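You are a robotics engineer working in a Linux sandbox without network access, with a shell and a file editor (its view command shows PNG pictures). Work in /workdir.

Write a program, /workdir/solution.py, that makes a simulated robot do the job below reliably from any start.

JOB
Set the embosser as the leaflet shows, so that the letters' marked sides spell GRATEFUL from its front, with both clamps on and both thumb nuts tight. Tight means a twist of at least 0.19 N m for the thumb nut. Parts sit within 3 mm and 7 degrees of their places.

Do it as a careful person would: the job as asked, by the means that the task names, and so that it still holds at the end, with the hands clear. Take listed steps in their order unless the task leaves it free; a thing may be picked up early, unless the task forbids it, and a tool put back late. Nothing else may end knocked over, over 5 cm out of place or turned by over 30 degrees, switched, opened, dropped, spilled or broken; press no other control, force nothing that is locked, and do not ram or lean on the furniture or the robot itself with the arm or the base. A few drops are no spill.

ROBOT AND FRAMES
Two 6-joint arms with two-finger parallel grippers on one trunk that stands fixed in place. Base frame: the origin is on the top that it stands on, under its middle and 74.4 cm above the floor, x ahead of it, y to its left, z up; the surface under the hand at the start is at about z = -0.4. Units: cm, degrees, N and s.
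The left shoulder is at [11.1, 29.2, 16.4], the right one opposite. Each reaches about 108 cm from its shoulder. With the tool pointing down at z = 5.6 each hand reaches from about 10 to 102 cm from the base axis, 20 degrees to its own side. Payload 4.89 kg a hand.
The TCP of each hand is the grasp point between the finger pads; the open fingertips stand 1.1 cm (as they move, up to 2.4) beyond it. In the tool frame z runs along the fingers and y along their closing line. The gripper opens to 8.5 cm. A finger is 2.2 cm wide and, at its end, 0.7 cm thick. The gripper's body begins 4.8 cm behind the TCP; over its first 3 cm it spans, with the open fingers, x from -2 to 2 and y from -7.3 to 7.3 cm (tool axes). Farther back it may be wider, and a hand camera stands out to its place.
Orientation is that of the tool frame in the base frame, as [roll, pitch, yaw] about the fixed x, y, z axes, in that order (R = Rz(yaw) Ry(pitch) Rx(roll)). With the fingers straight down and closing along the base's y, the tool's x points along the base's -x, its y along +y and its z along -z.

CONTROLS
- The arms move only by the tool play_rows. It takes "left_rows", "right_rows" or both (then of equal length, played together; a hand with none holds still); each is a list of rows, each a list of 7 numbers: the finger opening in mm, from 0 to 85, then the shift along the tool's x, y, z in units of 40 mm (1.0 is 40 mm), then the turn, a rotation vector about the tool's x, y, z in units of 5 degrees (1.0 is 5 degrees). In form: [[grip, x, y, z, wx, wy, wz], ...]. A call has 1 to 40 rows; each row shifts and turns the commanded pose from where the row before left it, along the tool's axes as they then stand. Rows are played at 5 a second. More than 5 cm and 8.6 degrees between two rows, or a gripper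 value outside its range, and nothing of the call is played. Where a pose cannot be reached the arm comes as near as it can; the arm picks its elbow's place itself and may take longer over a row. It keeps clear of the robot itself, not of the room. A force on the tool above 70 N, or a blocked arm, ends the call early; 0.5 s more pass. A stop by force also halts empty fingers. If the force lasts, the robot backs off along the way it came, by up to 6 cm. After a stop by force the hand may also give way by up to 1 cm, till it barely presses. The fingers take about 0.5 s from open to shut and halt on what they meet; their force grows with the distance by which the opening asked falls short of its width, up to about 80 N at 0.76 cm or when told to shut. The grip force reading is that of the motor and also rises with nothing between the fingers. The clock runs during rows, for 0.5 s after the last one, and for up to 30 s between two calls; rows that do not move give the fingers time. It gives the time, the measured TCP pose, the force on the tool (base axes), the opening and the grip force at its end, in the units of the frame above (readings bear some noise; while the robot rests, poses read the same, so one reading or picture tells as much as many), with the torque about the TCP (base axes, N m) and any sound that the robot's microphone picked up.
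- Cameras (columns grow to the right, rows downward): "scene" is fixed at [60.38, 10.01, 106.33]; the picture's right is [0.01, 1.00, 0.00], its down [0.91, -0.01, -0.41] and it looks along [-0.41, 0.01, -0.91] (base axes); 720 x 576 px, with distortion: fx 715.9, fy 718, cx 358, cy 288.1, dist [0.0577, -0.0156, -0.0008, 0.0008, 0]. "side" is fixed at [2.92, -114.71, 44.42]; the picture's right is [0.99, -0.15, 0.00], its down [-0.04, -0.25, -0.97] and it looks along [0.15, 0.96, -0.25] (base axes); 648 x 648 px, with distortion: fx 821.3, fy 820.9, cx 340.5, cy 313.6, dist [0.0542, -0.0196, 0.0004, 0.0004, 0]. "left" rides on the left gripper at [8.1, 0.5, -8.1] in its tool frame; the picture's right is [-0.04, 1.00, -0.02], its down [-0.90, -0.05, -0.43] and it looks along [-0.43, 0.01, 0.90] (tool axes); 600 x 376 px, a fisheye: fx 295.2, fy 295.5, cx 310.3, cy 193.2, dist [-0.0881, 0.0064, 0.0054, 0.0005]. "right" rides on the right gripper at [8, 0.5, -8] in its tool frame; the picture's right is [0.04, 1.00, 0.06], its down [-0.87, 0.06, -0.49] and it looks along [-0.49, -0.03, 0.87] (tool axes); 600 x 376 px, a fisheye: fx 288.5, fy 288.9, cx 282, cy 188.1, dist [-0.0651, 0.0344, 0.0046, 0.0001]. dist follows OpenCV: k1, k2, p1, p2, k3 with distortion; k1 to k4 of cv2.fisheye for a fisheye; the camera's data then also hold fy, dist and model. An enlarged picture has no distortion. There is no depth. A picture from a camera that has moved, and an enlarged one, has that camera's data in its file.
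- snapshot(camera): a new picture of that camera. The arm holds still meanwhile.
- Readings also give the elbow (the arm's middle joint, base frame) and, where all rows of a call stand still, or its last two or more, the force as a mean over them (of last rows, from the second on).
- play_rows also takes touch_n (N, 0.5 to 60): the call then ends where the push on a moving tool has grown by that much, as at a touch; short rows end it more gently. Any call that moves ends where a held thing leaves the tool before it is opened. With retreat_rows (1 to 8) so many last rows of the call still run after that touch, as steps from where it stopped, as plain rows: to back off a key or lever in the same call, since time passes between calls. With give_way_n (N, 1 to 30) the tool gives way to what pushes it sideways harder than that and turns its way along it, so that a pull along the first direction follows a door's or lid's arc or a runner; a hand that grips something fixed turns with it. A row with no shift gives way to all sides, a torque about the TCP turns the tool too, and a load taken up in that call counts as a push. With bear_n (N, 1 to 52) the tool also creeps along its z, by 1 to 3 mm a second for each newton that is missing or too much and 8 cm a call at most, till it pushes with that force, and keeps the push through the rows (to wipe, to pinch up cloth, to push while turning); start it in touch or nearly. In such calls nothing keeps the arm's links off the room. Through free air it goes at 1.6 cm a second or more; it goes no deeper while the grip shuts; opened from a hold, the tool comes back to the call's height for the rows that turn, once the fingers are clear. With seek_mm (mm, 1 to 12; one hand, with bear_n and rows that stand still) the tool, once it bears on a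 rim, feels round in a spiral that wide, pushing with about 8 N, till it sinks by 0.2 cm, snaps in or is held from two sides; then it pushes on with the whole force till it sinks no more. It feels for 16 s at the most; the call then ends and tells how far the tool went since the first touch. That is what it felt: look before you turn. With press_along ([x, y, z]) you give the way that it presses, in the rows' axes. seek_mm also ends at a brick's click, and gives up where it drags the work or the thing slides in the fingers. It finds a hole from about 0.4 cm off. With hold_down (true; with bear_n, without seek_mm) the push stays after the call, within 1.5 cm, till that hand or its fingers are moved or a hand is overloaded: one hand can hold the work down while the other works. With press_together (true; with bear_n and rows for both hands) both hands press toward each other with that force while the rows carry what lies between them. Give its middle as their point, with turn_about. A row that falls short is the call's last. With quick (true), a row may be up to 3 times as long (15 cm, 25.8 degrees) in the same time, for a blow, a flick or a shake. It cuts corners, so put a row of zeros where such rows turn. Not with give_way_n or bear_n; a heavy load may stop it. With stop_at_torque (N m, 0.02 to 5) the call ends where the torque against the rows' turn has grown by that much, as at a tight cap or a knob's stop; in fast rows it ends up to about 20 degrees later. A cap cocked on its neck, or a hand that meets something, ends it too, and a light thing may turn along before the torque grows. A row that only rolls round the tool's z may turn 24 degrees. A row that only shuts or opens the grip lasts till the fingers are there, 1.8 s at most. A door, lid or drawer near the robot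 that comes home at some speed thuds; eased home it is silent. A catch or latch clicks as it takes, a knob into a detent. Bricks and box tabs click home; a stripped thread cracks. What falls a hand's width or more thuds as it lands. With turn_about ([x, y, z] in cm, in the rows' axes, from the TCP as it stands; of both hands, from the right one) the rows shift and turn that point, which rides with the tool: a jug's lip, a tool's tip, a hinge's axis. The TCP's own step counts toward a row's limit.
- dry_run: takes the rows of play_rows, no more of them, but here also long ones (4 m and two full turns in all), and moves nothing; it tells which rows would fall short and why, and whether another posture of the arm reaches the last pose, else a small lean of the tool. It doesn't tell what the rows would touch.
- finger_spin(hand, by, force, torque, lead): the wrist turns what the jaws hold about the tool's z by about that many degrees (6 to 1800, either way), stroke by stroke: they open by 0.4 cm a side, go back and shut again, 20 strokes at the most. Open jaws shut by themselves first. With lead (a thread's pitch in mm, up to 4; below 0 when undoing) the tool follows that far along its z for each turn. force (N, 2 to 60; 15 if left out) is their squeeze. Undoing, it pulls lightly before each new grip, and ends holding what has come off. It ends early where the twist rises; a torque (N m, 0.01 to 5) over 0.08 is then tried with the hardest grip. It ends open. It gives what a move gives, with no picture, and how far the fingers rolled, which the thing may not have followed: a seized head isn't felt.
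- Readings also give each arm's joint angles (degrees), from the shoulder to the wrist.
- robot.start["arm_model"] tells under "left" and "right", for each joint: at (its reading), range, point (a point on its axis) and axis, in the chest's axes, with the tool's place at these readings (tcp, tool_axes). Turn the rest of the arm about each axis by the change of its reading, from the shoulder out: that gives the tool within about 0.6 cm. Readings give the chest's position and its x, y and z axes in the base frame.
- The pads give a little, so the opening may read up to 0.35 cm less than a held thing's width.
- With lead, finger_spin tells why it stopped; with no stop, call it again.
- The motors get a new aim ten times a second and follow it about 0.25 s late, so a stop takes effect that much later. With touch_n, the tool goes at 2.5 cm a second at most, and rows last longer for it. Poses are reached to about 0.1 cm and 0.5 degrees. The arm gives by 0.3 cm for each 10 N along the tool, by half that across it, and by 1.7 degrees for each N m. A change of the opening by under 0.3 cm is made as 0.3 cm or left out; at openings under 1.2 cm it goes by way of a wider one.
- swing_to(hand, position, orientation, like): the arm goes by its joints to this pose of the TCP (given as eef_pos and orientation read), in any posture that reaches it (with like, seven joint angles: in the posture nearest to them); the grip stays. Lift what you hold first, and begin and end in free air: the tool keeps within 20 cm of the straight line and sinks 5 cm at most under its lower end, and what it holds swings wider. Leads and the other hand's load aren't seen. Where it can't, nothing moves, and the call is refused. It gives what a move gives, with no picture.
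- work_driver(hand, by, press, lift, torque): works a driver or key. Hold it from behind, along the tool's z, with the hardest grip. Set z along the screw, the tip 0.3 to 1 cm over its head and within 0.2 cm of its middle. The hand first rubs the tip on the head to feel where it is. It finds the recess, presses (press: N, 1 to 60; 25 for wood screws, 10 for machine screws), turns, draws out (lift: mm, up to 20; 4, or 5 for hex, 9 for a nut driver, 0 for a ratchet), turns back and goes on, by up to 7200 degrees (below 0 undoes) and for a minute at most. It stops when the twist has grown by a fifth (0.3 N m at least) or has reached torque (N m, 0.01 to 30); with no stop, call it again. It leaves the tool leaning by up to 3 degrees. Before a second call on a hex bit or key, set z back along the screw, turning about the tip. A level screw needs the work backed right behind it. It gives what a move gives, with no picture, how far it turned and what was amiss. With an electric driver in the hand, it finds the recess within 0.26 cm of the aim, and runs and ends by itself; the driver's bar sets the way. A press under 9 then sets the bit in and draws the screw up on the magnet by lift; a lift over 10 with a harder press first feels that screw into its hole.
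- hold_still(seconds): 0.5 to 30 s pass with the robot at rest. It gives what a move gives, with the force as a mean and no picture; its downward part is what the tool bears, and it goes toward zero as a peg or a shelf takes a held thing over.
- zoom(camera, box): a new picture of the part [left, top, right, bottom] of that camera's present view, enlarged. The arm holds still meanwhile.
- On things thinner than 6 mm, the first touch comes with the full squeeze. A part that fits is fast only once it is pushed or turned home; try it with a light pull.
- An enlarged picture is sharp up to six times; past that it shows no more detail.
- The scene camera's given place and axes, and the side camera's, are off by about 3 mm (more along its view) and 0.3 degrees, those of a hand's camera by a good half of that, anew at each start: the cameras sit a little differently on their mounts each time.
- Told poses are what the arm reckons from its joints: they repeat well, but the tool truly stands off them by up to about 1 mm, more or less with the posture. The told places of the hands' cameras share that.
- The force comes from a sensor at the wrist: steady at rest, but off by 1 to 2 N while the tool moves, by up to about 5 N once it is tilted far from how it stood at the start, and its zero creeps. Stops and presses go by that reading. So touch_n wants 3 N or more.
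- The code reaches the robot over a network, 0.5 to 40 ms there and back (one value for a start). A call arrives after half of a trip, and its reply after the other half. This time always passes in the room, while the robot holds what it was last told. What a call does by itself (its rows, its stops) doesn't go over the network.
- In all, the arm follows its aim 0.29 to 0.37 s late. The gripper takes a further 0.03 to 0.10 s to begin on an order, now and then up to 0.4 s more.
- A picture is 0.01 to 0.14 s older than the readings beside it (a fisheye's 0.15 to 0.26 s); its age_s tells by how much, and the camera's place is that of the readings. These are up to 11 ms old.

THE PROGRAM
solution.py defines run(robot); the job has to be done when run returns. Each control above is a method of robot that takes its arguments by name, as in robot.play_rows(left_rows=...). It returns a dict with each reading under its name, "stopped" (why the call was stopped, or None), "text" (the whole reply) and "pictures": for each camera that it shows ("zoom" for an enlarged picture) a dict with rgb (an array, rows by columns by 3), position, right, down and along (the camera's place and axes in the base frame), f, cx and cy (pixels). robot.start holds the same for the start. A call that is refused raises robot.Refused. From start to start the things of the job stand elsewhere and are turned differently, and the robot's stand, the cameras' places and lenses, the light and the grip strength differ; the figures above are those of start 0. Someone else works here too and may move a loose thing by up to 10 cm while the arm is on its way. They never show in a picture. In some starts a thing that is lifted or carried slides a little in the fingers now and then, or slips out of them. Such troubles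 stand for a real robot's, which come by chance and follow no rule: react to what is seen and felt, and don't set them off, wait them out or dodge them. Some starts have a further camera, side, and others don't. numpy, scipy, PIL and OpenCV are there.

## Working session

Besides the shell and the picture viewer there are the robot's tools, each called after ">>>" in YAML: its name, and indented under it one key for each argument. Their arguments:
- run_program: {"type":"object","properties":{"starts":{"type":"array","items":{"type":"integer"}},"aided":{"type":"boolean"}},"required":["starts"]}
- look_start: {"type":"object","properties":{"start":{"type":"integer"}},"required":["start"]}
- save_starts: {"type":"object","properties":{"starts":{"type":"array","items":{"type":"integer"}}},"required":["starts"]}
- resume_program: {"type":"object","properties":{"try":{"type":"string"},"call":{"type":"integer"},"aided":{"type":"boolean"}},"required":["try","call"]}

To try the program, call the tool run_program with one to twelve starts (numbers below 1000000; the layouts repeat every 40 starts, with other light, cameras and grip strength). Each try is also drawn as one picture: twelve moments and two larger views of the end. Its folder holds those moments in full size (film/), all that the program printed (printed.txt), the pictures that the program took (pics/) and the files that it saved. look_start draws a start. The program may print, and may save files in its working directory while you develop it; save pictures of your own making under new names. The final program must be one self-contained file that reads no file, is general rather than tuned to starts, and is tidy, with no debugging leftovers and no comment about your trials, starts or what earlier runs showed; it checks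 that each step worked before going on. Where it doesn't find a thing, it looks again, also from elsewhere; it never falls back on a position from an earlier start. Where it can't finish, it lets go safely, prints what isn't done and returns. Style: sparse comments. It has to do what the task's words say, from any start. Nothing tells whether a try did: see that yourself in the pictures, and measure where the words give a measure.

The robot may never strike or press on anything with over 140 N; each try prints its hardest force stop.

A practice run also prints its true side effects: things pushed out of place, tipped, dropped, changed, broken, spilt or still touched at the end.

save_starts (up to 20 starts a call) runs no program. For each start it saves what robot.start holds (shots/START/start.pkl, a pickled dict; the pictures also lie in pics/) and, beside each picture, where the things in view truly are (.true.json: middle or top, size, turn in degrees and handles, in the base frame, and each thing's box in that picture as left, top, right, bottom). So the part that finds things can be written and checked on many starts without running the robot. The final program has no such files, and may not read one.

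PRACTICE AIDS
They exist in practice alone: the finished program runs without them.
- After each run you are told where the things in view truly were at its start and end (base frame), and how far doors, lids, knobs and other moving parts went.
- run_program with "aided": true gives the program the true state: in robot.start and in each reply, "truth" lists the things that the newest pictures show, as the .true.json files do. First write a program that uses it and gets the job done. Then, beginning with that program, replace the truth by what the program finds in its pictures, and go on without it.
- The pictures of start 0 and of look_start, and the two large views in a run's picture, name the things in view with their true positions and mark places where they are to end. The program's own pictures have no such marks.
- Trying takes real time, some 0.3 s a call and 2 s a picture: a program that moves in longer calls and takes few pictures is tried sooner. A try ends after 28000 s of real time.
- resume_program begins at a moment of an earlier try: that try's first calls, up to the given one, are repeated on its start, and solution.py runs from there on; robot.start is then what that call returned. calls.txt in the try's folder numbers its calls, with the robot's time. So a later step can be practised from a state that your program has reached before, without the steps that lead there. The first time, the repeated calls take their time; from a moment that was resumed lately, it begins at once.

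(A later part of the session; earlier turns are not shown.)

>>> run_program:
  starts: [76,79,42,46,52,58,74,118,43,45,57,67]

```text
start 76: the program ran to its end; ended at 1231 s after 755 calls; force stops 0; side effects: none; picture: runs/038_start76/film.png
truly, at the start (base frame, cm): letter g stamp middle [27.7, 20.9, 1.5], turned 67.0 degrees; letter r stamp middle [25.0, 24.7, 1.5], turned -126.0 degrees; letter a stamp middle [24.0, 18.0, 1.5], turned 144.0 degrees; letter t stamp middle [28.8, -28.4, 1.5], turned 177.0 degrees; letter e stamp middle [27.4, 34.0, 1.5], turned 147.0 degrees; letter f stamp middle [32.1, 22.7, 1.5], turned -147.0 degrees; letter u stamp middle [24.3, 31.0, 1.5], turned -124.0 degrees; letter l stamp middle [18.0, 30.0, 1.5], turned 37.0 degrees; end clamp middle [33.2, -29.6, 1.3], turned -44.0 degrees; end clamp middle [38.4, -30.1, 1.3], turned -69.0 degrees; thumb nut middle [30.6, -23.7, 0.9], turned 5.0 degrees; thumb nut middle [28.3, -32.9, 0.9], turned -43.0 degrees; leaflet middle [56.8, 4.9, 12.7], turned -84.0 degrees; bead jar middle [56.7, 41.1, 4.9], turned 68.0 degrees; letter p stamp middle [29.5, 27.3, 1.6], turned -68.0 degrees; clamp tray middle [33.2, -29.6, 0.4], turned -105.0 degrees
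truly, at the end (base frame, cm): letter g stamp middle [34.1, 1.0, 2.6], turned -83.0 degrees; letter r stamp middle [34.3, -0.7, 2.6], turned -83.0 degrees; letter a stamp middle [34.5, -2.4, 2.6], turned -83.0 degrees; letter t stamp middle [34.8, -4.1, 2.6], turned -83.0 degrees; letter e stamp middle [35.0, -5.5, 2.6], turned -83.0 degrees; letter f stamp middle [35.1, -6.8, 2.6], turned -83.0 degrees; letter u stamp middle [35.3, -8.3, 2.6], turned -83.0 degrees; letter l stamp middle [35.5, -9.8, 2.6], turned -83.0 degrees; end clamp middle [35.9, -12.9, 2.4], turned 97.0 degrees; end clamp middle [33.7, 4.4, 2.4], turned -83.0 degrees; thumb nut middle [33.5, 5.7, 2.8], turned -66.0 degrees; thumb nut middle [36.1, -14.3, 2.8], turned 96.0 degrees
left thumb nut: tight at 0.47 N m
right thumb nut: tight at 0.49 N m
The embosser is set.

start 79: the program ran to its end; ended at 1209 s after 748 calls; force stops 0; side effects: none; picture: runs/038_start79/film.png
truly, at the start (base frame, cm): letter g stamp middle [34.6, 25.4, 1.5], turned -93.0 degrees; letter r stamp middle [34.4, 30.0, 1.5], turned 70.0 degrees; letter a stamp middle [30.0, 26.9, 1.5], turned -137.0 degrees; letter t stamp middle [14.3, -16.9, 1.5], turned -36.0 degrees; letter e stamp middle [39.7, 36.9, 1.5], turned -4.0 degrees; letter f stamp middle [39.3, 25.6, 1.5], turned 172.0 degrees; letter u stamp middle [34.5, 37.2, 1.5], turned 54.0 degrees; letter l stamp middle [30.0, 37.0, 1.5], turned -163.0 degrees; end clamp middle [20.5, -18.9, 1.3], turned -171.0 degrees; end clamp middle [23.7, -21.7, 1.3], turned 21.0 degrees; thumb nut middle [17.8, -11.8, 0.8], turned -25.0 degrees; thumb nut middle [11.1, -21.6, 0.8], turned -151.0 degrees; leaflet middle [53.3,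 -5.2, 13.3], turned -98.0 degrees; pen pot middle [51.9, 27.3, 4.6], turned 131.0 degrees; letter p stamp middle [40.1, 31.2, 1.4], turned -91.0 degrees; bead jar middle [29.6, 57.2, 4.8], turned 122.0 degrees
truly, at the end (base frame, cm): letter g stamp middle [32.0, 10.9, 2.7], turned -96.0 degrees; letter r stamp middle [31.9, 9.2, 2.7], turned -96.0 degrees; letter a stamp middle [31.6, 7.4, 2.7], turned -96.0 degrees; letter t stamp middle [31.5, 5.6, 2.7], turned -96.0 degrees; letter e stamp middle [31.3, 4.1, 2.7], turned -96.0 degrees; letter f stamp middle [31.1, 2.7, 2.7], turned -97.0 degrees; letter u stamp middle [31.0, 1.1, 2.7], turned -97.0 degrees; letter l stamp middle [30.8, -0.6, 2.7], turned -97.0 degrees; end clamp middle [32.4, 14.5, 2.5], turned -96.0 degrees; end clamp middle [30.5, -3.8, 2.5], turned 83.0 degrees; thumb nut middle [32.6, 15.8, 2.9], turned 165.0 degrees; thumb nut middle [30.3, -5.3, 2.9], turned -98.0 degrees
left thumb nut: tight at 0.48 N m
right thumb nut: tight at 0.47 N m
The embosser is set.

start 42: the program ran to its end; ended at 1599 s after 1145 calls; force stops 0; side effects: none; picture: runs/038_start42/film.png
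truly, at the start (base frame, cm): letter g stamp middle [15.1, 72.1, 1.5], turned 51.0 degrees; letter r stamp middle [17.6, 78.7, 1.5], turned 153.0 degrees; letter a stamp middle [10.9, 74.9, 1.5], turned -2.0 degrees; letter t stamp middle [17.2, 13.2, 1.5], turned 163.0 degrees; letter e stamp middle [24.5, 83.5, 1.5], turned -111.0 degrees; letter f stamp middle [21.2, 71.8, 1.5], turned 43.0 degrees; letter u stamp middle [17.9, 85.4, 1.5], turned -1.0 degrees; letter l stamp middle [12.4, 87.2, 1.5], turned -156.0 degrees; end clamp middle [21.3, 16.1, 1.3], turned -34.0 degrees; end clamp middle [26.5, 16.4, 1.3], turned 122.0 degrees; thumb nut middle [14.7, 17.4, 0.8], turned 74.0 degrees; thumb nut middle [19.0, 8.7, 0.8], turned -171.0 degrees; bead jar middle [41.3, 91.5, 4.7], turned 154.0 degrees; new plate middle [35.6, -4.4, 2.0], turned -81.0 degrees; bead jar middle [24.6, 106.3, 4.7], turned -118.0 degrees; new band middle [29.1, -5.5, 1.8], turned -81.0 degrees
truly, at the end (base frame, cm): letter g stamp middle [24.9, 51.5, 2.7], turned -81.0 degrees; letter r stamp middle [25.3, 49.7, 2.7], turned -81.0 degrees; letter a stamp middle [25.6, 47.9, 2.7], turned -81.0 degrees; letter t stamp middle [25.8, 46.0, 2.7], turned -81.0 degrees; letter e stamp middle [26.2, 44.5, 2.7], turned -81.0 degrees; letter f stamp middle [26.3, 43.0, 2.7], turned -81.0 degrees; letter u stamp middle [26.7, 41.4, 2.7], turned -81.0 degrees; letter l stamp middle [26.9, 39.8, 2.7], turned -81.0 degrees; end clamp middle [27.5, 36.3, 2.5], turned 100.0 degrees; end clamp middle [24.4, 55.2, 2.5], turned -81.0 degrees; thumb nut middle [27.7, 34.8, 2.9], turned 71.0 degrees; thumb nut middle [24.2, 56.6, 2.9], turned -128.0 degrees
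letter A: the left arm did not get there: it fell short
letter A: the left arm did not get there: it fell short
letter E: the left arm did not get there: stopped in row 6 (left hand): the held thing left the tool; the commanded pose is now the measured one
left thumb nut: tight at 0.38 N m
right thumb nut: the right arm did not get there: stopped in row 6 (right hand): the held thing left the tool; the commanded pose is now the measured one
right thumb nut: tight at 0.47 N m
The embosser is set.

start 46: the program ran to its end; ended at 1802 s after 1255 calls; force stops 0; side effects: none; picture: runs/038_start46/film.png
truly, at the start (base frame, cm): letter g stamp middle [12.7, 65.1, 1.3], turned 65.0 degrees; letter r stamp middle [11.3, 69.7, 1.3], turned 107.0 degrees; letter a stamp middle [8.6, 61.5, 1.3], turned 169.0 degrees; letter t stamp middle [26.7, 16.0, 1.3], turned -81.0 degrees; letter e stamp middle [12.6, 78.2, 1.3], turned -90.0 degrees; letter f stamp middle [17.1, 65.6, 1.3], turned -24.0 degrees; letter u stamp middle [7.4, 75.6, 1.3], turned 147.0 degrees; letter l stamp middle [4.8, 73.2, 1.3], turned 152.0 degrees; end clamp middle [31.0, 15.7, 1.1], turned -123.0 degrees; end clamp middle [36.8, 16.2, 1.1], turned 98.0 degrees; thumb nut middle [27.2, 21.8, 0.6], turned -35.0 degrees; thumb nut middle [25.7, 12.3, 0.6], turned -75.0 degrees; new plate middle [33.3, -9.3, 1.8], turned -82.0 degrees; parts rest middle [29.9, -9.8, 0.4], turned -82.0 degrees; clamp tray middle [31.7, 17.0, 0.2], turned -93.0 degrees; new band middle [26.7, -10.2, 1.6], turned -82.0 degrees
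truly, at the end (base frame, cm): letter g stamp middle [23.8, 46.1, 2.3], turned -81.0 degrees; letter r stamp middle [23.9, 44.5, 2.3], turned -82.0 degrees; letter a stamp middle [24.2, 42.9, 2.3], turned -82.0 degrees; letter t stamp middle [24.5, 41.3, 2.3], turned -81.0 degrees; letter e stamp middle [24.7, 39.9, 2.3], turned -81.0 degrees; letter f stamp middle [24.8, 38.5, 2.3], turned -82.0 degrees; letter u stamp middle [25.0, 37.1, 2.3], turned -82.0 degrees; letter l stamp middle [25.3, 35.7, 2.3], turned -82.0 degrees; end clamp middle [25.7, 32.6, 2.1], turned 98.0 degrees; end clamp middle [23.3, 49.4, 2.1], turned -81.0 degrees; thumb nut middle [25.9, 31.4, 2.5], turned -151.0 degrees; thumb nut middle [23.1, 50.6, 2.5], turned 132.0 degrees
letter G: the part is no longer where it was seen
letter G: the fingers met something beside the part
left thumb nut: tight at 0.57 N m
right thumb nut: tight at 0.54 N m
The embosser is set.

start 52: the program ran to its end; ended at 1227 s after 735 calls; force stops 0; side effects: none; picture: runs/038_start52/film.png
truly, at the start (base frame, cm): letter g stamp middle [10.5, 75.9, 0.9], turned -129.0 degrees; letter r stamp middle [13.4, 80.4, 0.9], turned -177.0 degrees; letter a stamp middle [6.0, 78.0, 0.9], turned -123.0 degrees; letter t stamp middle [22.1, 22.9, 0.9], turned 97.0 degrees; letter e stamp middle [18.7, 85.6, 0.9], turned 173.0 degrees; letter f stamp middle [15.4, 73.7, 0.9], turned 93.0 degrees; letter u stamp middle [14.7, 85.7, 0.9], turned -165.0 degrees; letter l stamp middle [9.5, 86.6, 0.9], turned 32.0 degrees; end clamp middle [26.4, 22.2, 0.7], turned -115.0 degrees; end clamp middle [31.4, 24.2, 0.7], turned 55.0 degrees; thumb nut middle [21.0, 28.4, 0.3], turned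 -62.0 degrees; thumb nut middle [19.9, 18.2, 0.3], turned 162.0 degrees; leaflet middle [53.3, 47.2, 13.4], turned -84.0 degrees; new plate middle [33.4, -1.6, 1.3], turned -85.0 degrees; new band middle [27.7, -2.0, 1.2], turned -85.0 degrees; parts rest middle [30.5, -1.8, -0.1], turned -85.0 degrees
truly, at the end (base frame, cm): letter g stamp middle [27.8, 54.7, 2.0], turned -85.0 degrees; letter r stamp middle [28.0, 53.0, 2.0], turned -85.0 degrees; letter a stamp middle [28.2, 51.2, 2.0], turned -85.0 degrees; letter t stamp middle [28.3, 49.5, 2.0], turned -85.0 degrees; letter e stamp middle [28.4, 48.0, 2.0], turned -85.0 degrees; letter f stamp middle [28.5, 46.6, 2.0], turned -86.0 degrees; letter u stamp middle [28.6, 45.1, 2.0], turned -85.0 degrees; letter l stamp middle [28.8, 43.6, 2.0], turned -85.0 degrees; end clamp middle [29.0, 40.3, 1.8], turned 95.0 degrees; end clamp middle [27.6, 58.1, 1.8], turned -85.0 degrees; thumb nut middle [29.1, 39.0, 2.3], turned 78.0 degrees; thumb nut middle [27.5, 59.4, 2.2], turned 110.0 degrees
left thumb nut: tight at 0.49 N m
right thumb nut: tight at 0.48 N m
The embosser is set.

start 58: the program ran to its end; ended at 1631 s after 1001 calls; force stops 0; side effects: none; picture: runs/038_start58/film.png
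truly, at the start (base frame, cm): letter g stamp middle [5.0, 76.9, 1.1], turned -150.0 degrees; letter r stamp middle [6.8, 83.4, 1.1], turned 96.0 degrees; letter a stamp middle [0.3, 79.4, 1.1], turned 0.0 degrees; letter t stamp middle [18.5, 26.3, 1.1], turned -47.0 degrees; letter e stamp middle [12.4, 88.7, 1.1], turned 147.0 degrees; letter f stamp middle [10.2, 75.8, 1.1], turned -77.0 degrees; letter u stamp middle [7.2, 90.0, 1.1], turned 178.0 degrees; letter l stamp middle [0.5, 91.0, 1.1], turned -157.0 degrees; end clamp middle [22.9, 29.4, 0.9], turned -41.0 degrees; end clamp middle [27.1, 31.2, 0.9], turned -70.0 degrees; thumb nut middle [15.8, 32.5, 0.4], turned -49.0 degrees; thumb nut middle [19.6, 21.5, 0.4], turned 69.0 degrees; leaflet middle [48.8, 68.4, 13.2], turned -82.0 degrees; new plate middle [33.6, 7.3, 1.5], turned -82.0 degrees; new band middle [27.0, 6.4, 1.3], turned -82.0 degrees; parts rest middle [30.2, 6.8, 0.1], turned -82.0 degrees
truly, at the end (base frame, cm): letter g stamp middle [24.0, 63.5, 2.4], turned -82.0 degrees; letter r stamp middle [24.3, 61.7, 2.4], turned -82.0 degrees; letter a stamp middle [24.6, 59.7, 2.4], turned -81.0 degrees; letter t stamp middle [24.8, 57.9, 2.4], turned -81.0 degrees; letter e stamp middle [25.0, 56.3, 2.4], turned -81.0 degrees; letter f stamp middle [25.3, 54.8, 2.4], turned -81.0 degrees; letter u stamp middle [25.6, 53.1, 2.4], turned -81.0 degrees; letter l stamp middle [25.8, 51.4, 2.4], turned -81.0 degrees; end clamp middle [23.5, 67.3, 2.2], turned -82.0 degrees; end clamp middle [26.3, 47.9, 2.2], turned 98.0 degrees; thumb nut middle [26.5, 46.4, 2.6], turned 150.0 degrees; thumb nut middle [23.2, 68.8, 2.6], turned 140.0 degrees
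left clamp: the part has shifted too far in the fingers
letter F: the part is no longer where it was seen
left thumb nut: tight at 0.35 N m
right thumb nut: tight at 0.35 N m
The embosser is set.

start 74: the program ran to its end; ended at 1388 s after 870 calls; force stops 0; side effects: none; picture: runs/038_start74/film.png
truly, at the start (base frame, cm): letter g stamp middle [26.3, 66.4, 1.1], turned -29.0 degrees; letter r stamp middle [26.7, 72.0, 1.1], turned 90.0 degrees; letter a stamp middle [21.9, 67.0, 1.1], turned -12.0 degrees; letter t stamp middle [19.3, 19.5, 1.1], turned -109.0 degrees; letter e stamp middle [30.9, 77.7, 1.1], turned -13.0 degrees; letter f stamp middle [31.4, 65.1, 1.1], turned -132.0 degrees; letter u stamp middle [25.1, 78.3, 1.1], turned 132.0 degrees; letter l stamp middle [21.6, 78.7, 1.1], turned -142.0 degrees; end clamp middle [24.0, 19.6, 0.9], turned 111.0 degrees; end clamp middle [28.3, 18.9, 0.9], turned 80.0 degrees; thumb nut middle [18.7, 25.8, 0.4], turned -73.0 degrees; thumb nut middle [18.3, 16.0, 0.4], turned -157.0 degrees; bead jar middle [35.9, 92.6, 4.4], turned -160.0 degrees; letter p stamp middle [30.6, 72.2, 1.1], turned -89.0 degrees; display bar middle [33.9, 112.4, 1.5], turned -63.0 degrees; cap nut middle [23.9, 107.8, 0.0], turned -109.0 degrees
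truly, at the end (base frame, cm): letter g stamp middle [37.7, 47.2, 2.1], turned -93.0 degrees; letter r stamp middle [37.6, 45.5, 2.1], turned -93.0 degrees; letter a stamp middle [37.5, 43.8, 2.1], turned -93.0 degrees; letter t stamp middle [37.4, 42.1, 2.1], turned -93.0 degrees; letter e stamp middle [37.3, 40.7, 2.1], turned -93.0 degrees; letter f stamp middle [37.2, 39.3, 2.1], turned -93.0 degrees; letter u stamp middle [37.1, 37.8, 2.1], turned -94.0 degrees; letter l stamp middle [37.0, 36.3, 2.1], turned -94.0 degrees; end clamp middle [36.8, 33.1, 2.0], turned 86.0 degrees; end clamp middle [37.8, 50.6, 2.0], turned -93.0 degrees; thumb nut middle [36.7, 31.7, 2.4], turned 36.0 degrees; thumb nut middle [37.9, 51.9, 2.4], turned 112.0 degrees
letter T: the part is no longer where it was seen
letter L: the part has shifted too far in the fingers
left thumb nut: the left arm did not get there: stopped in row 4 (left hand): the held thing left the tool; the commanded pose is now the measured one
left thumb nut: tight at 0.46 N m
right thumb nut: tight at 0.48 N m
The embosser is set.

start 118: the program ran to its end; ended at 1182 s after 707 calls; force stops 0; side effects: none; picture: runs/038_start118/film.png
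truly, at the start (base frame, cm): letter g stamp middle [33.8, 64.5, 1.7], turned 76.0 degrees; letter r stamp middle [32.6, 70.9, 1.7], turned -62.0 degrees; letter a stamp middle [28.4, 64.4, 1.7], turned 99.0 degrees; letter t stamp middle [13.4, 23.2, 1.7], turned -165.0 degrees; letter e stamp middle [35.4, 75.5, 1.7], turned 176.0 degrees; letter f stamp middle [38.6, 64.4, 1.7], turned -176.0 degrees; letter u stamp middle [31.2, 75.4, 1.7], turned 66.0 degrees; letter l stamp middle [27.7, 75.0, 1.7], turned -69.0 degrees; end clamp middle [17.8, 20.8, 1.5], turned 144.0 degrees; end clamp middle [23.1, 19.2, 1.5], turned 78.0 degrees; thumb nut middle [17.3, 28.8, 1.0], turned -174.0 degrees; thumb nut middle [11.4, 18.5, 1.0], turned -155.0 degrees; bead jar middle [64.8, -3.8, 5.0], turned -39.0 degrees; leather bracelet middle [17.4, 109.5, 3.9], turned -99.0 degrees; new plate middle [31.0, -9.0, 2.1], turned -99.0 degrees; parts rest middle [27.8, -8.5, 0.7], turned -99.0 degrees
truly, at the end (base frame, cm): letter g stamp middle [38.8, 47.1, 2.8], turned -99.0 degrees; letter r stamp middle [38.5, 45.4, 2.8], turned -99.0 degrees; letter a stamp middle [38.2, 43.6, 2.8], turned -99.0 degrees; letter t stamp middle [38.0, 41.8, 2.8], turned -99.0 degrees; letter e stamp middle [37.7, 40.3, 2.8], turned -99.0 degrees; letter f stamp middle [37.5, 38.9, 2.8], turned -99.0 degrees; letter u stamp middle [37.2, 37.3, 2.8], turned -99.0 degrees; letter l stamp middle [36.9, 35.8, 2.8], turned -99.0 degrees; end clamp middle [36.4, 32.4, 2.6], turned 81.0 degrees; end clamp middle [39.4, 50.6, 2.6], turned -99.0 degrees; thumb nut middle [36.2, 31.1, 3.1], turned 65.0 degrees; thumb nut middle [39.6, 52.0, 3.1], turned -109.0 degrees
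left thumb nut: tight at 0.46 N m
right thumb nut: tight at 0.50 N m
The embosser is set.

start 43: the program ran to its end; ended at 1493 s after 883 calls; force stops 0; side effects: none; picture: runs/038_start43/film.png
truly, at the start (base frame, cm): letter g stamp middle [32.4, 23.3, 1.2], turned 68.0 degrees; letter r stamp middle [29.5, 29.0, 1.2], turned 125.0 degrees; letter a stamp middle [29.6, 21.0, 1.2], turned 68.0 degrees; letter t stamp middle [18.8, -29.8, 1.2], turned 14.0 degrees; letter e stamp middle [32.9, 34.9, 1.2], turned 1.0 degrees; letter f stamp middle [37.2, 24.9, 1.2], turned 120.0 degrees; letter u stamp middle [26.8, 33.5, 1.2], turned -40.0 degrees; letter l stamp middle [22.8, 30.6, 1.2], turned 98.0 degrees; end clamp middle [24.5, -29.0, 1.0], turned 106.0 degrees; end clamp middle [31.1, -29.7, 1.0], turned 143.0 degrees; thumb nut middle [19.5, -25.3, 0.5], turned 73.0 degrees; thumb nut middle [19.9, -36.0, 0.5], turned 74.0 degrees; bead jar middle [55.2, -36.3, 4.4], turned -42.0 degrees; leaflet middle [58.4, 2.3, 13.0], turned -108.0 degrees; bead jar middle [44.5, 38.0, 4.4], turned -174.0 degrees; clamp tray middle [25.1, -29.2, -0.1], turned -89.0 degrees
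truly, at the end (base frame, cm): letter g stamp middle [33.3, 2.1, 2.3], turned -100.0 degrees; letter r stamp middle [33.0, 0.4, 2.3], turned -100.0 degrees; letter a stamp middle [32.6, -1.4, 2.3], turned -100.0 degrees; letter t stamp middle [32.3, -3.2, 2.3], turned -100.0 degrees; letter e stamp middle [32.0, -4.7, 2.3], turned -100.0 degrees; letter f stamp middle [31.7, -6.2, 2.3], turned -100.0 degrees; letter u stamp middle [31.4, -7.8, 2.3], turned -101.0 degrees; letter l stamp middle [31.1, -9.3, 2.3], turned -101.0 degrees; end clamp middle [33.9, 5.7, 2.1], turned -100.0 degrees; end clamp middle [30.5, -12.6, 2.1], turned 80.0 degrees; thumb nut middle [34.2, 7.0, 2.5], turned -135.0 degrees; thumb nut middle [30.2, -14.0, 2.5], turned 176.0 degrees
left thumb nut: tight at 0.54 N m
right thumb nut: tight at 0.51 N m
The embosser is set.

start 45: the program ran to its end; ended at 1317 s after 775 calls; force stops 0; side effects: none; picture: runs/038_start45/film.png
truly, at the start (base frame, cm): letter g stamp middle [27.3, 33.0, 1.1], turned -16.0 degrees; letter r stamp middle [26.8, 37.2, 1.1], turned 16.0 degrees; letter a stamp middle [22.4, 31.7, 1.1], turned -110.0 degrees; letter t stamp middle [8.2, -21.5, 1.1], turned 20.0 degrees; letter e stamp middle [32.2, 43.4, 1.1], turned -128.0 degrees; letter f stamp middle [32.7, 32.0, 1.1], turned -165.0 degrees; letter u stamp middle [26.8, 44.2, 1.1], turned -6.0 degrees; letter l stamp middle [20.2, 42.9, 1.1], turned -37.0 degrees; end clamp middle [13.1, -21.9, 0.9], turned 128.0 degrees; end clamp middle [17.1, -24.7, 0.9], turned 63.0 degrees; thumb nut middle [9.4, -15.7, 0.4], turned -18.0 degrees; thumb nut middle [6.8, -25.2, 0.4], turned -109.0 degrees; leaflet middle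 [41.8, 2.4, 11.9], turned -87.0 degrees; bead jar middle [54.6, 40.5, 4.5], turned -122.0 degrees; letter p stamp middle [31.8, 38.2, 1.1], turned -88.0 degrees; pen pot middle [55.5, -34.5, 4.3], turned 94.0 degrees
truly, at the end (base frame, cm): letter g stamp middle [24.7, 10.0, 2.2], turned -88.0 degrees; letter r stamp middle [24.8, 8.3, 2.2], turned -88.0 degrees; letter a stamp middle [24.8, 6.5, 2.2], turned -88.0 degrees; letter t stamp middle [24.9, 4.8, 2.2], turned -89.0 degrees; letter e stamp middle [24.9, 3.3, 2.2], turned -88.0 degrees; letter f stamp middle [24.9, 1.9, 2.2], turned -88.0 degrees; letter u stamp middle [25.0, 0.3, 2.2], turned -88.0 degrees; letter l stamp middle [25.1, -1.2, 2.2], turned -88.0 degrees; end clamp middle [24.6, 13.4, 2.0], turned -88.0 degrees; end clamp middle [25.1, -4.4, 2.0], turned 92.0 degrees; thumb nut middle [24.5, 14.7, 2.4], turned -50.0 degrees; thumb nut middle [25.2, -5.8, 2.4], turned -39.0 degrees
left thumb nut: tight at 0.54 N m
right thumb nut: tight at 0.58 N m
The embosser is set.

start 57: the program ran to its end; ended at 1114 s after 761 calls; force stops 0; side effects: none; picture: runs/038_start57/film.png
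truly, at the start (base frame, cm): letter g stamp middle [33.1, 29.0, 1.6], turned 164.0 degrees; letter r stamp middle [29.5, 34.1, 1.6], turned -146.0 degrees; letter a stamp middle [28.5, 27.1, 1.6], turned -19.0 degrees; letter t stamp middle [31.3, -23.0, 1.6], turned -150.0 degrees; letter e stamp middle [34.3, 41.1, 1.6], turned -172.0 degrees; letter f stamp middle [36.8, 29.2, 1.6], turned -120.0 degrees; letter u stamp middle [28.6, 38.8, 1.6], turned 157.0 degrees; letter l stamp middle [25.3, 37.8, 1.6], turned -50.0 degrees; end clamp middle [35.5, -23.2, 1.4], turned 116.0 degrees; end clamp middle [42.7, -24.0, 1.4], turned -76.0 degrees; thumb nut middle [33.1, -18.4, 1.0], turned 176.0 degrees; thumb nut middle [31.2, -27.9, 1.0], turned 55.0 degrees; leaflet middle [56.5, 8.8, 12.7], turned -90.0 degrees; bead jar middle [46.8, 50.5, 5.0], turned 63.0 degrees; letter p stamp middle [35.4, 35.8, 1.6], turned -70.0 degrees; bead jar middle [52.1, -36.2, 5.0], turned 26.0 degrees
truly, at the end (base frame, cm): letter g stamp middle [30.4, 9.0, 2.7], turned -93.0 degrees; letter r stamp middle [30.4, 7.4, 2.7], turned -93.0 degrees; letter a stamp middle [30.3, 5.7, 2.7], turned -93.0 degrees; letter t stamp middle [30.1, 4.0, 2.7], turned -93.0 degrees; letter e stamp middle [30.0, 2.7, 2.7], turned -93.0 degrees; letter f stamp middle [30.0, 1.4, 2.7], turned -93.0 degrees; letter u stamp middle [29.9, -0.1, 2.7], turned -93.0 degrees; letter l stamp middle [29.8, -1.5, 2.7], turned -93.0 degrees; end clamp middle [29.6, -4.6, 2.5], turned 87.0 degrees; end clamp middle [30.6, 12.3, 2.5], turned -93.0 degrees; thumb nut middle [30.7, 13.6, 2.9], turned 77.0 degrees; thumb nut middle [29.5, -5.9, 2.9], turned -3.0 degrees
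left thumb nut: tight at 0.48 N m
right thumb nut: tight at 0.48 N m
The embosser is set.

start 67: the program ran to its end; ended at 1256 s after 830 calls; force stops 0; side effects: none; picture: runs/038_start67/film.png
truly, at the start (base frame, cm): letter g stamp middle [8.8, 18.5, 1.8], turned 159.0 degrees; letter r stamp middle [6.1, 22.4, 1.8], turned -67.0 degrees; letter a stamp middle [5.9, 14.9, 1.8], turned -108.0 degrees; letter t stamp middle [16.3, -16.1, 1.8], turned -62.0 degrees; letter e stamp middle [9.7, 29.8, 1.8], turned 11.0 degrees; letter f stamp middle [14.4, 19.7, 1.8], turned -131.0 degrees; letter u stamp middle [3.9, 26.5, 1.8], turned -109.0 degrees; letter l stamp middle [-0.2, 25.2, 1.8], turned -121.0 degrees; end clamp middle [19.5, -13.6, 1.6], turned 119.0 degrees; end clamp middle [24.3, -13.1, 1.6], turned -41.0 degrees; thumb nut middle [12.5, -11.2, 1.1], turned 128.0 degrees; thumb nut middle [16.0, -20.4, 1.1], turned -6.0 degrees; leaflet middle [46.2, 25.0, 13.2], turned -62.0 degrees; clamp tray middle [19.3, -13.8, 0.5], turned -66.0 degrees
truly, at the end (base frame, cm): letter g stamp middle [27.8, 12.4, 3.0], turned -76.0 degrees; letter r stamp middle [28.2, 10.6, 3.0], turned -76.0 degrees; letter a stamp middle [28.7, 8.8, 3.0], turned -76.0 degrees; letter t stamp middle [29.2, 7.0, 3.0], turned -75.0 degrees; letter e stamp middle [29.6, 5.5, 3.0], turned -75.0 degrees; letter f stamp middle [29.9, 4.0, 3.0], turned -76.0 degrees; letter u stamp middle [30.4, 2.4, 3.0], turned -76.0 degrees; letter l stamp middle [30.8, 0.9, 3.0], turned -76.0 degrees; end clamp middle [31.7, -2.4, 2.8], turned 104.0 degrees; end clamp middle [26.9, 16.0, 2.8], turned -75.0 degrees; thumb nut middle [26.5, 17.4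, 3.2], turned 105.0 degrees; thumb nut middle [32.1, -3.9, 3.2], turned -33.0 degrees
left thumb nut: tight at 0.60 N m
right thumb nut: tight at 0.49 N m
The embosser is set.
```

```bash
cd /workdir && md5sum solution.py /tmp/final_a.py && python3 -m py_compile solution.py && wc -l solution.py && grep -nE "open\(|np\.load|pickle|imread|imwrite|truth|DEV" solution.py | head; ls runs | tail -14; for d in runs/038_*; do echo "== $d"; cat $d/printed.txt | tail -12; done
```

```text
24312fb0b1ee616a064f582f0c025b39  solution.py
24312fb0b1ee616a064f582f0c025b39  /tmp/final_a.py
1929 solution.py
037_start73
037_start75
038_start118
038_start42
038_start43
038_start45
038_start46
038_start52
038_start57
038_start58
038_start67
038_start74
038_start76
038_start79
== runs/038_start118
left thumb nut: tight at 0.46 N m
right thumb nut: tight at 0.50 N m
The embosser is set.
== runs/038_start42
letter A: the left arm did not get there: it fell short
letter A: the left arm did not get there: it fell short
letter E: the left arm did not get there: stopped in row 6 (left hand): the held thing left the tool; the commanded pose is now the measured one
left thumb nut: tight at 0.38 N m
right thumb nut: the right arm did not get there: stopped in row 6 (right hand): the held thing left the tool; the commanded pose is now the measured one
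right thumb nut: tight at 0.47 N m
The embosser is set.
== runs/038_start43
left thumb nut: tight at 0.54 N m
right thumb nut: tight at 0.51 N m
The embosser is set.
== runs/038_start45
left thumb nut: tight at 0.54 N m
right thumb nut: tight at 0.58 N m
The embosser is set.
== runs/038_start46
letter G: the part is no longer where it was seen
letter G: the fingers met something beside the part
left thumb nut: tight at 0.57 N m
right thumb nut: tight at 0.54 N m
The embosser is set.
== runs/038_start52
left thumb nut: tight at 0.49 N m
right thumb nut: tight at 0.48 N m
The embosser is set.
== runs/038_start57
left thumb nut: tight at 0.48 N m
right thumb nut: tight at 0.48 N m
The embosser is set.
== runs/038_start58
left clamp: the part has shifted too far in the fingers
letter F: the part is no longer where it was seen
left thumb nut: tight at 0.35 N m
right thumb nut: tight at 0.35 N m
The embosser is set.
== runs/038_start67
left thumb nut: tight at 0.60 N m
right thumb nut: tight at 0.49 N m
The embosser is set.
== runs/038_start74
letter T: the part is no longer where it was seen
letter L: the part has shifted too far in the fingers
left thumb nut: the left arm did not get there: stopped in row 4 (left hand): the held thing left the tool; the commanded pose is now the measured one
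left thumb nut: tight at 0.46 N m
right thumb nut: tight at 0.48 N m
The embosser is set.
== runs/038_start76
left thumb nut: tight at 0.47 N m
right thumb nut: tight at 0.49 N m
The embosser is set.
== runs/038_start79
left thumb nut: tight at 0.48 N m
right thumb nut: tight at 0.47 N m
The embosser is set.
```

View /workdir/runs/038_start42/film.png

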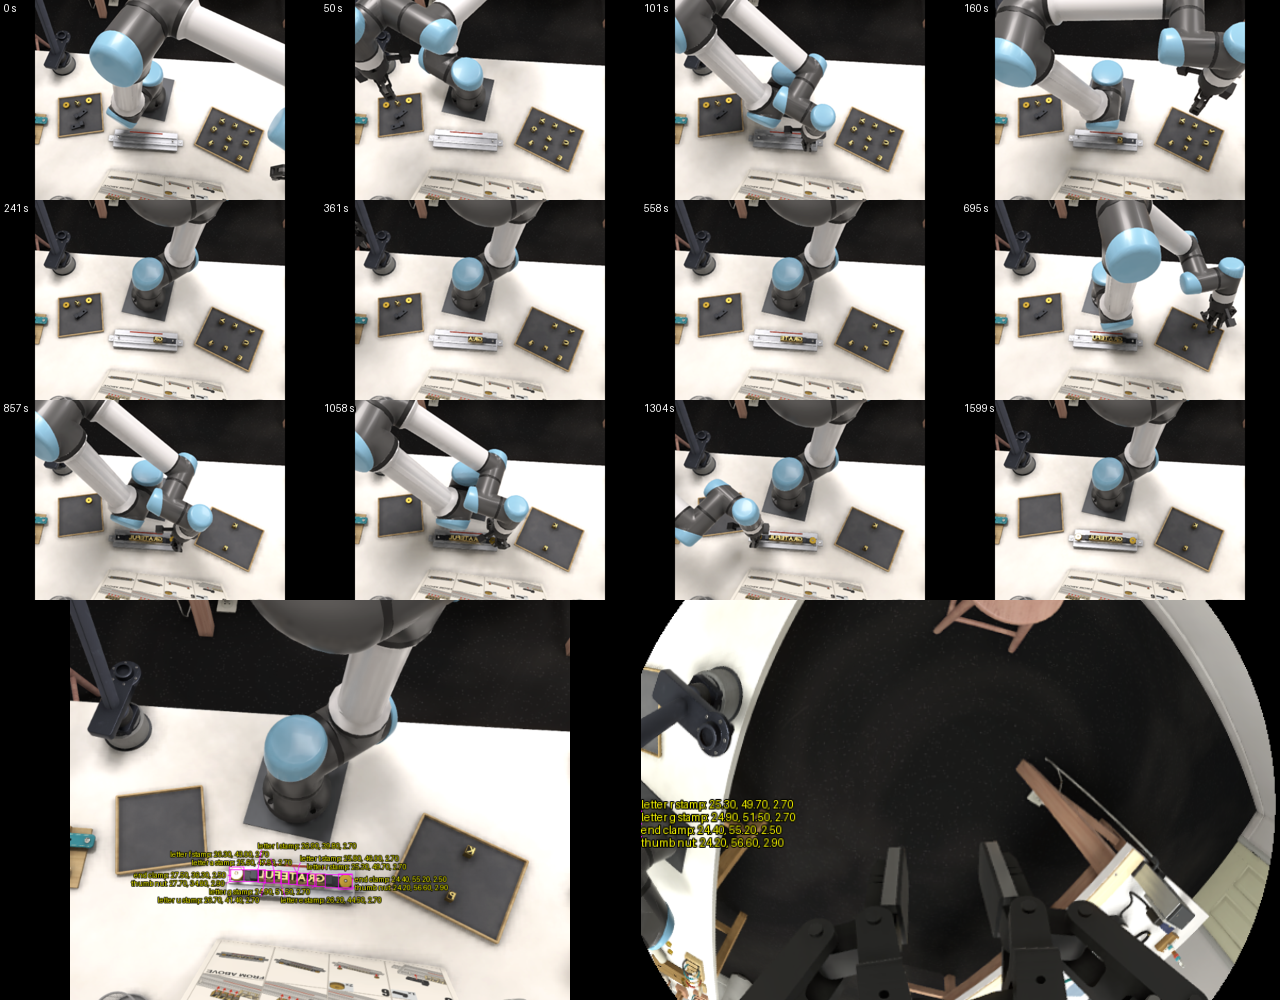

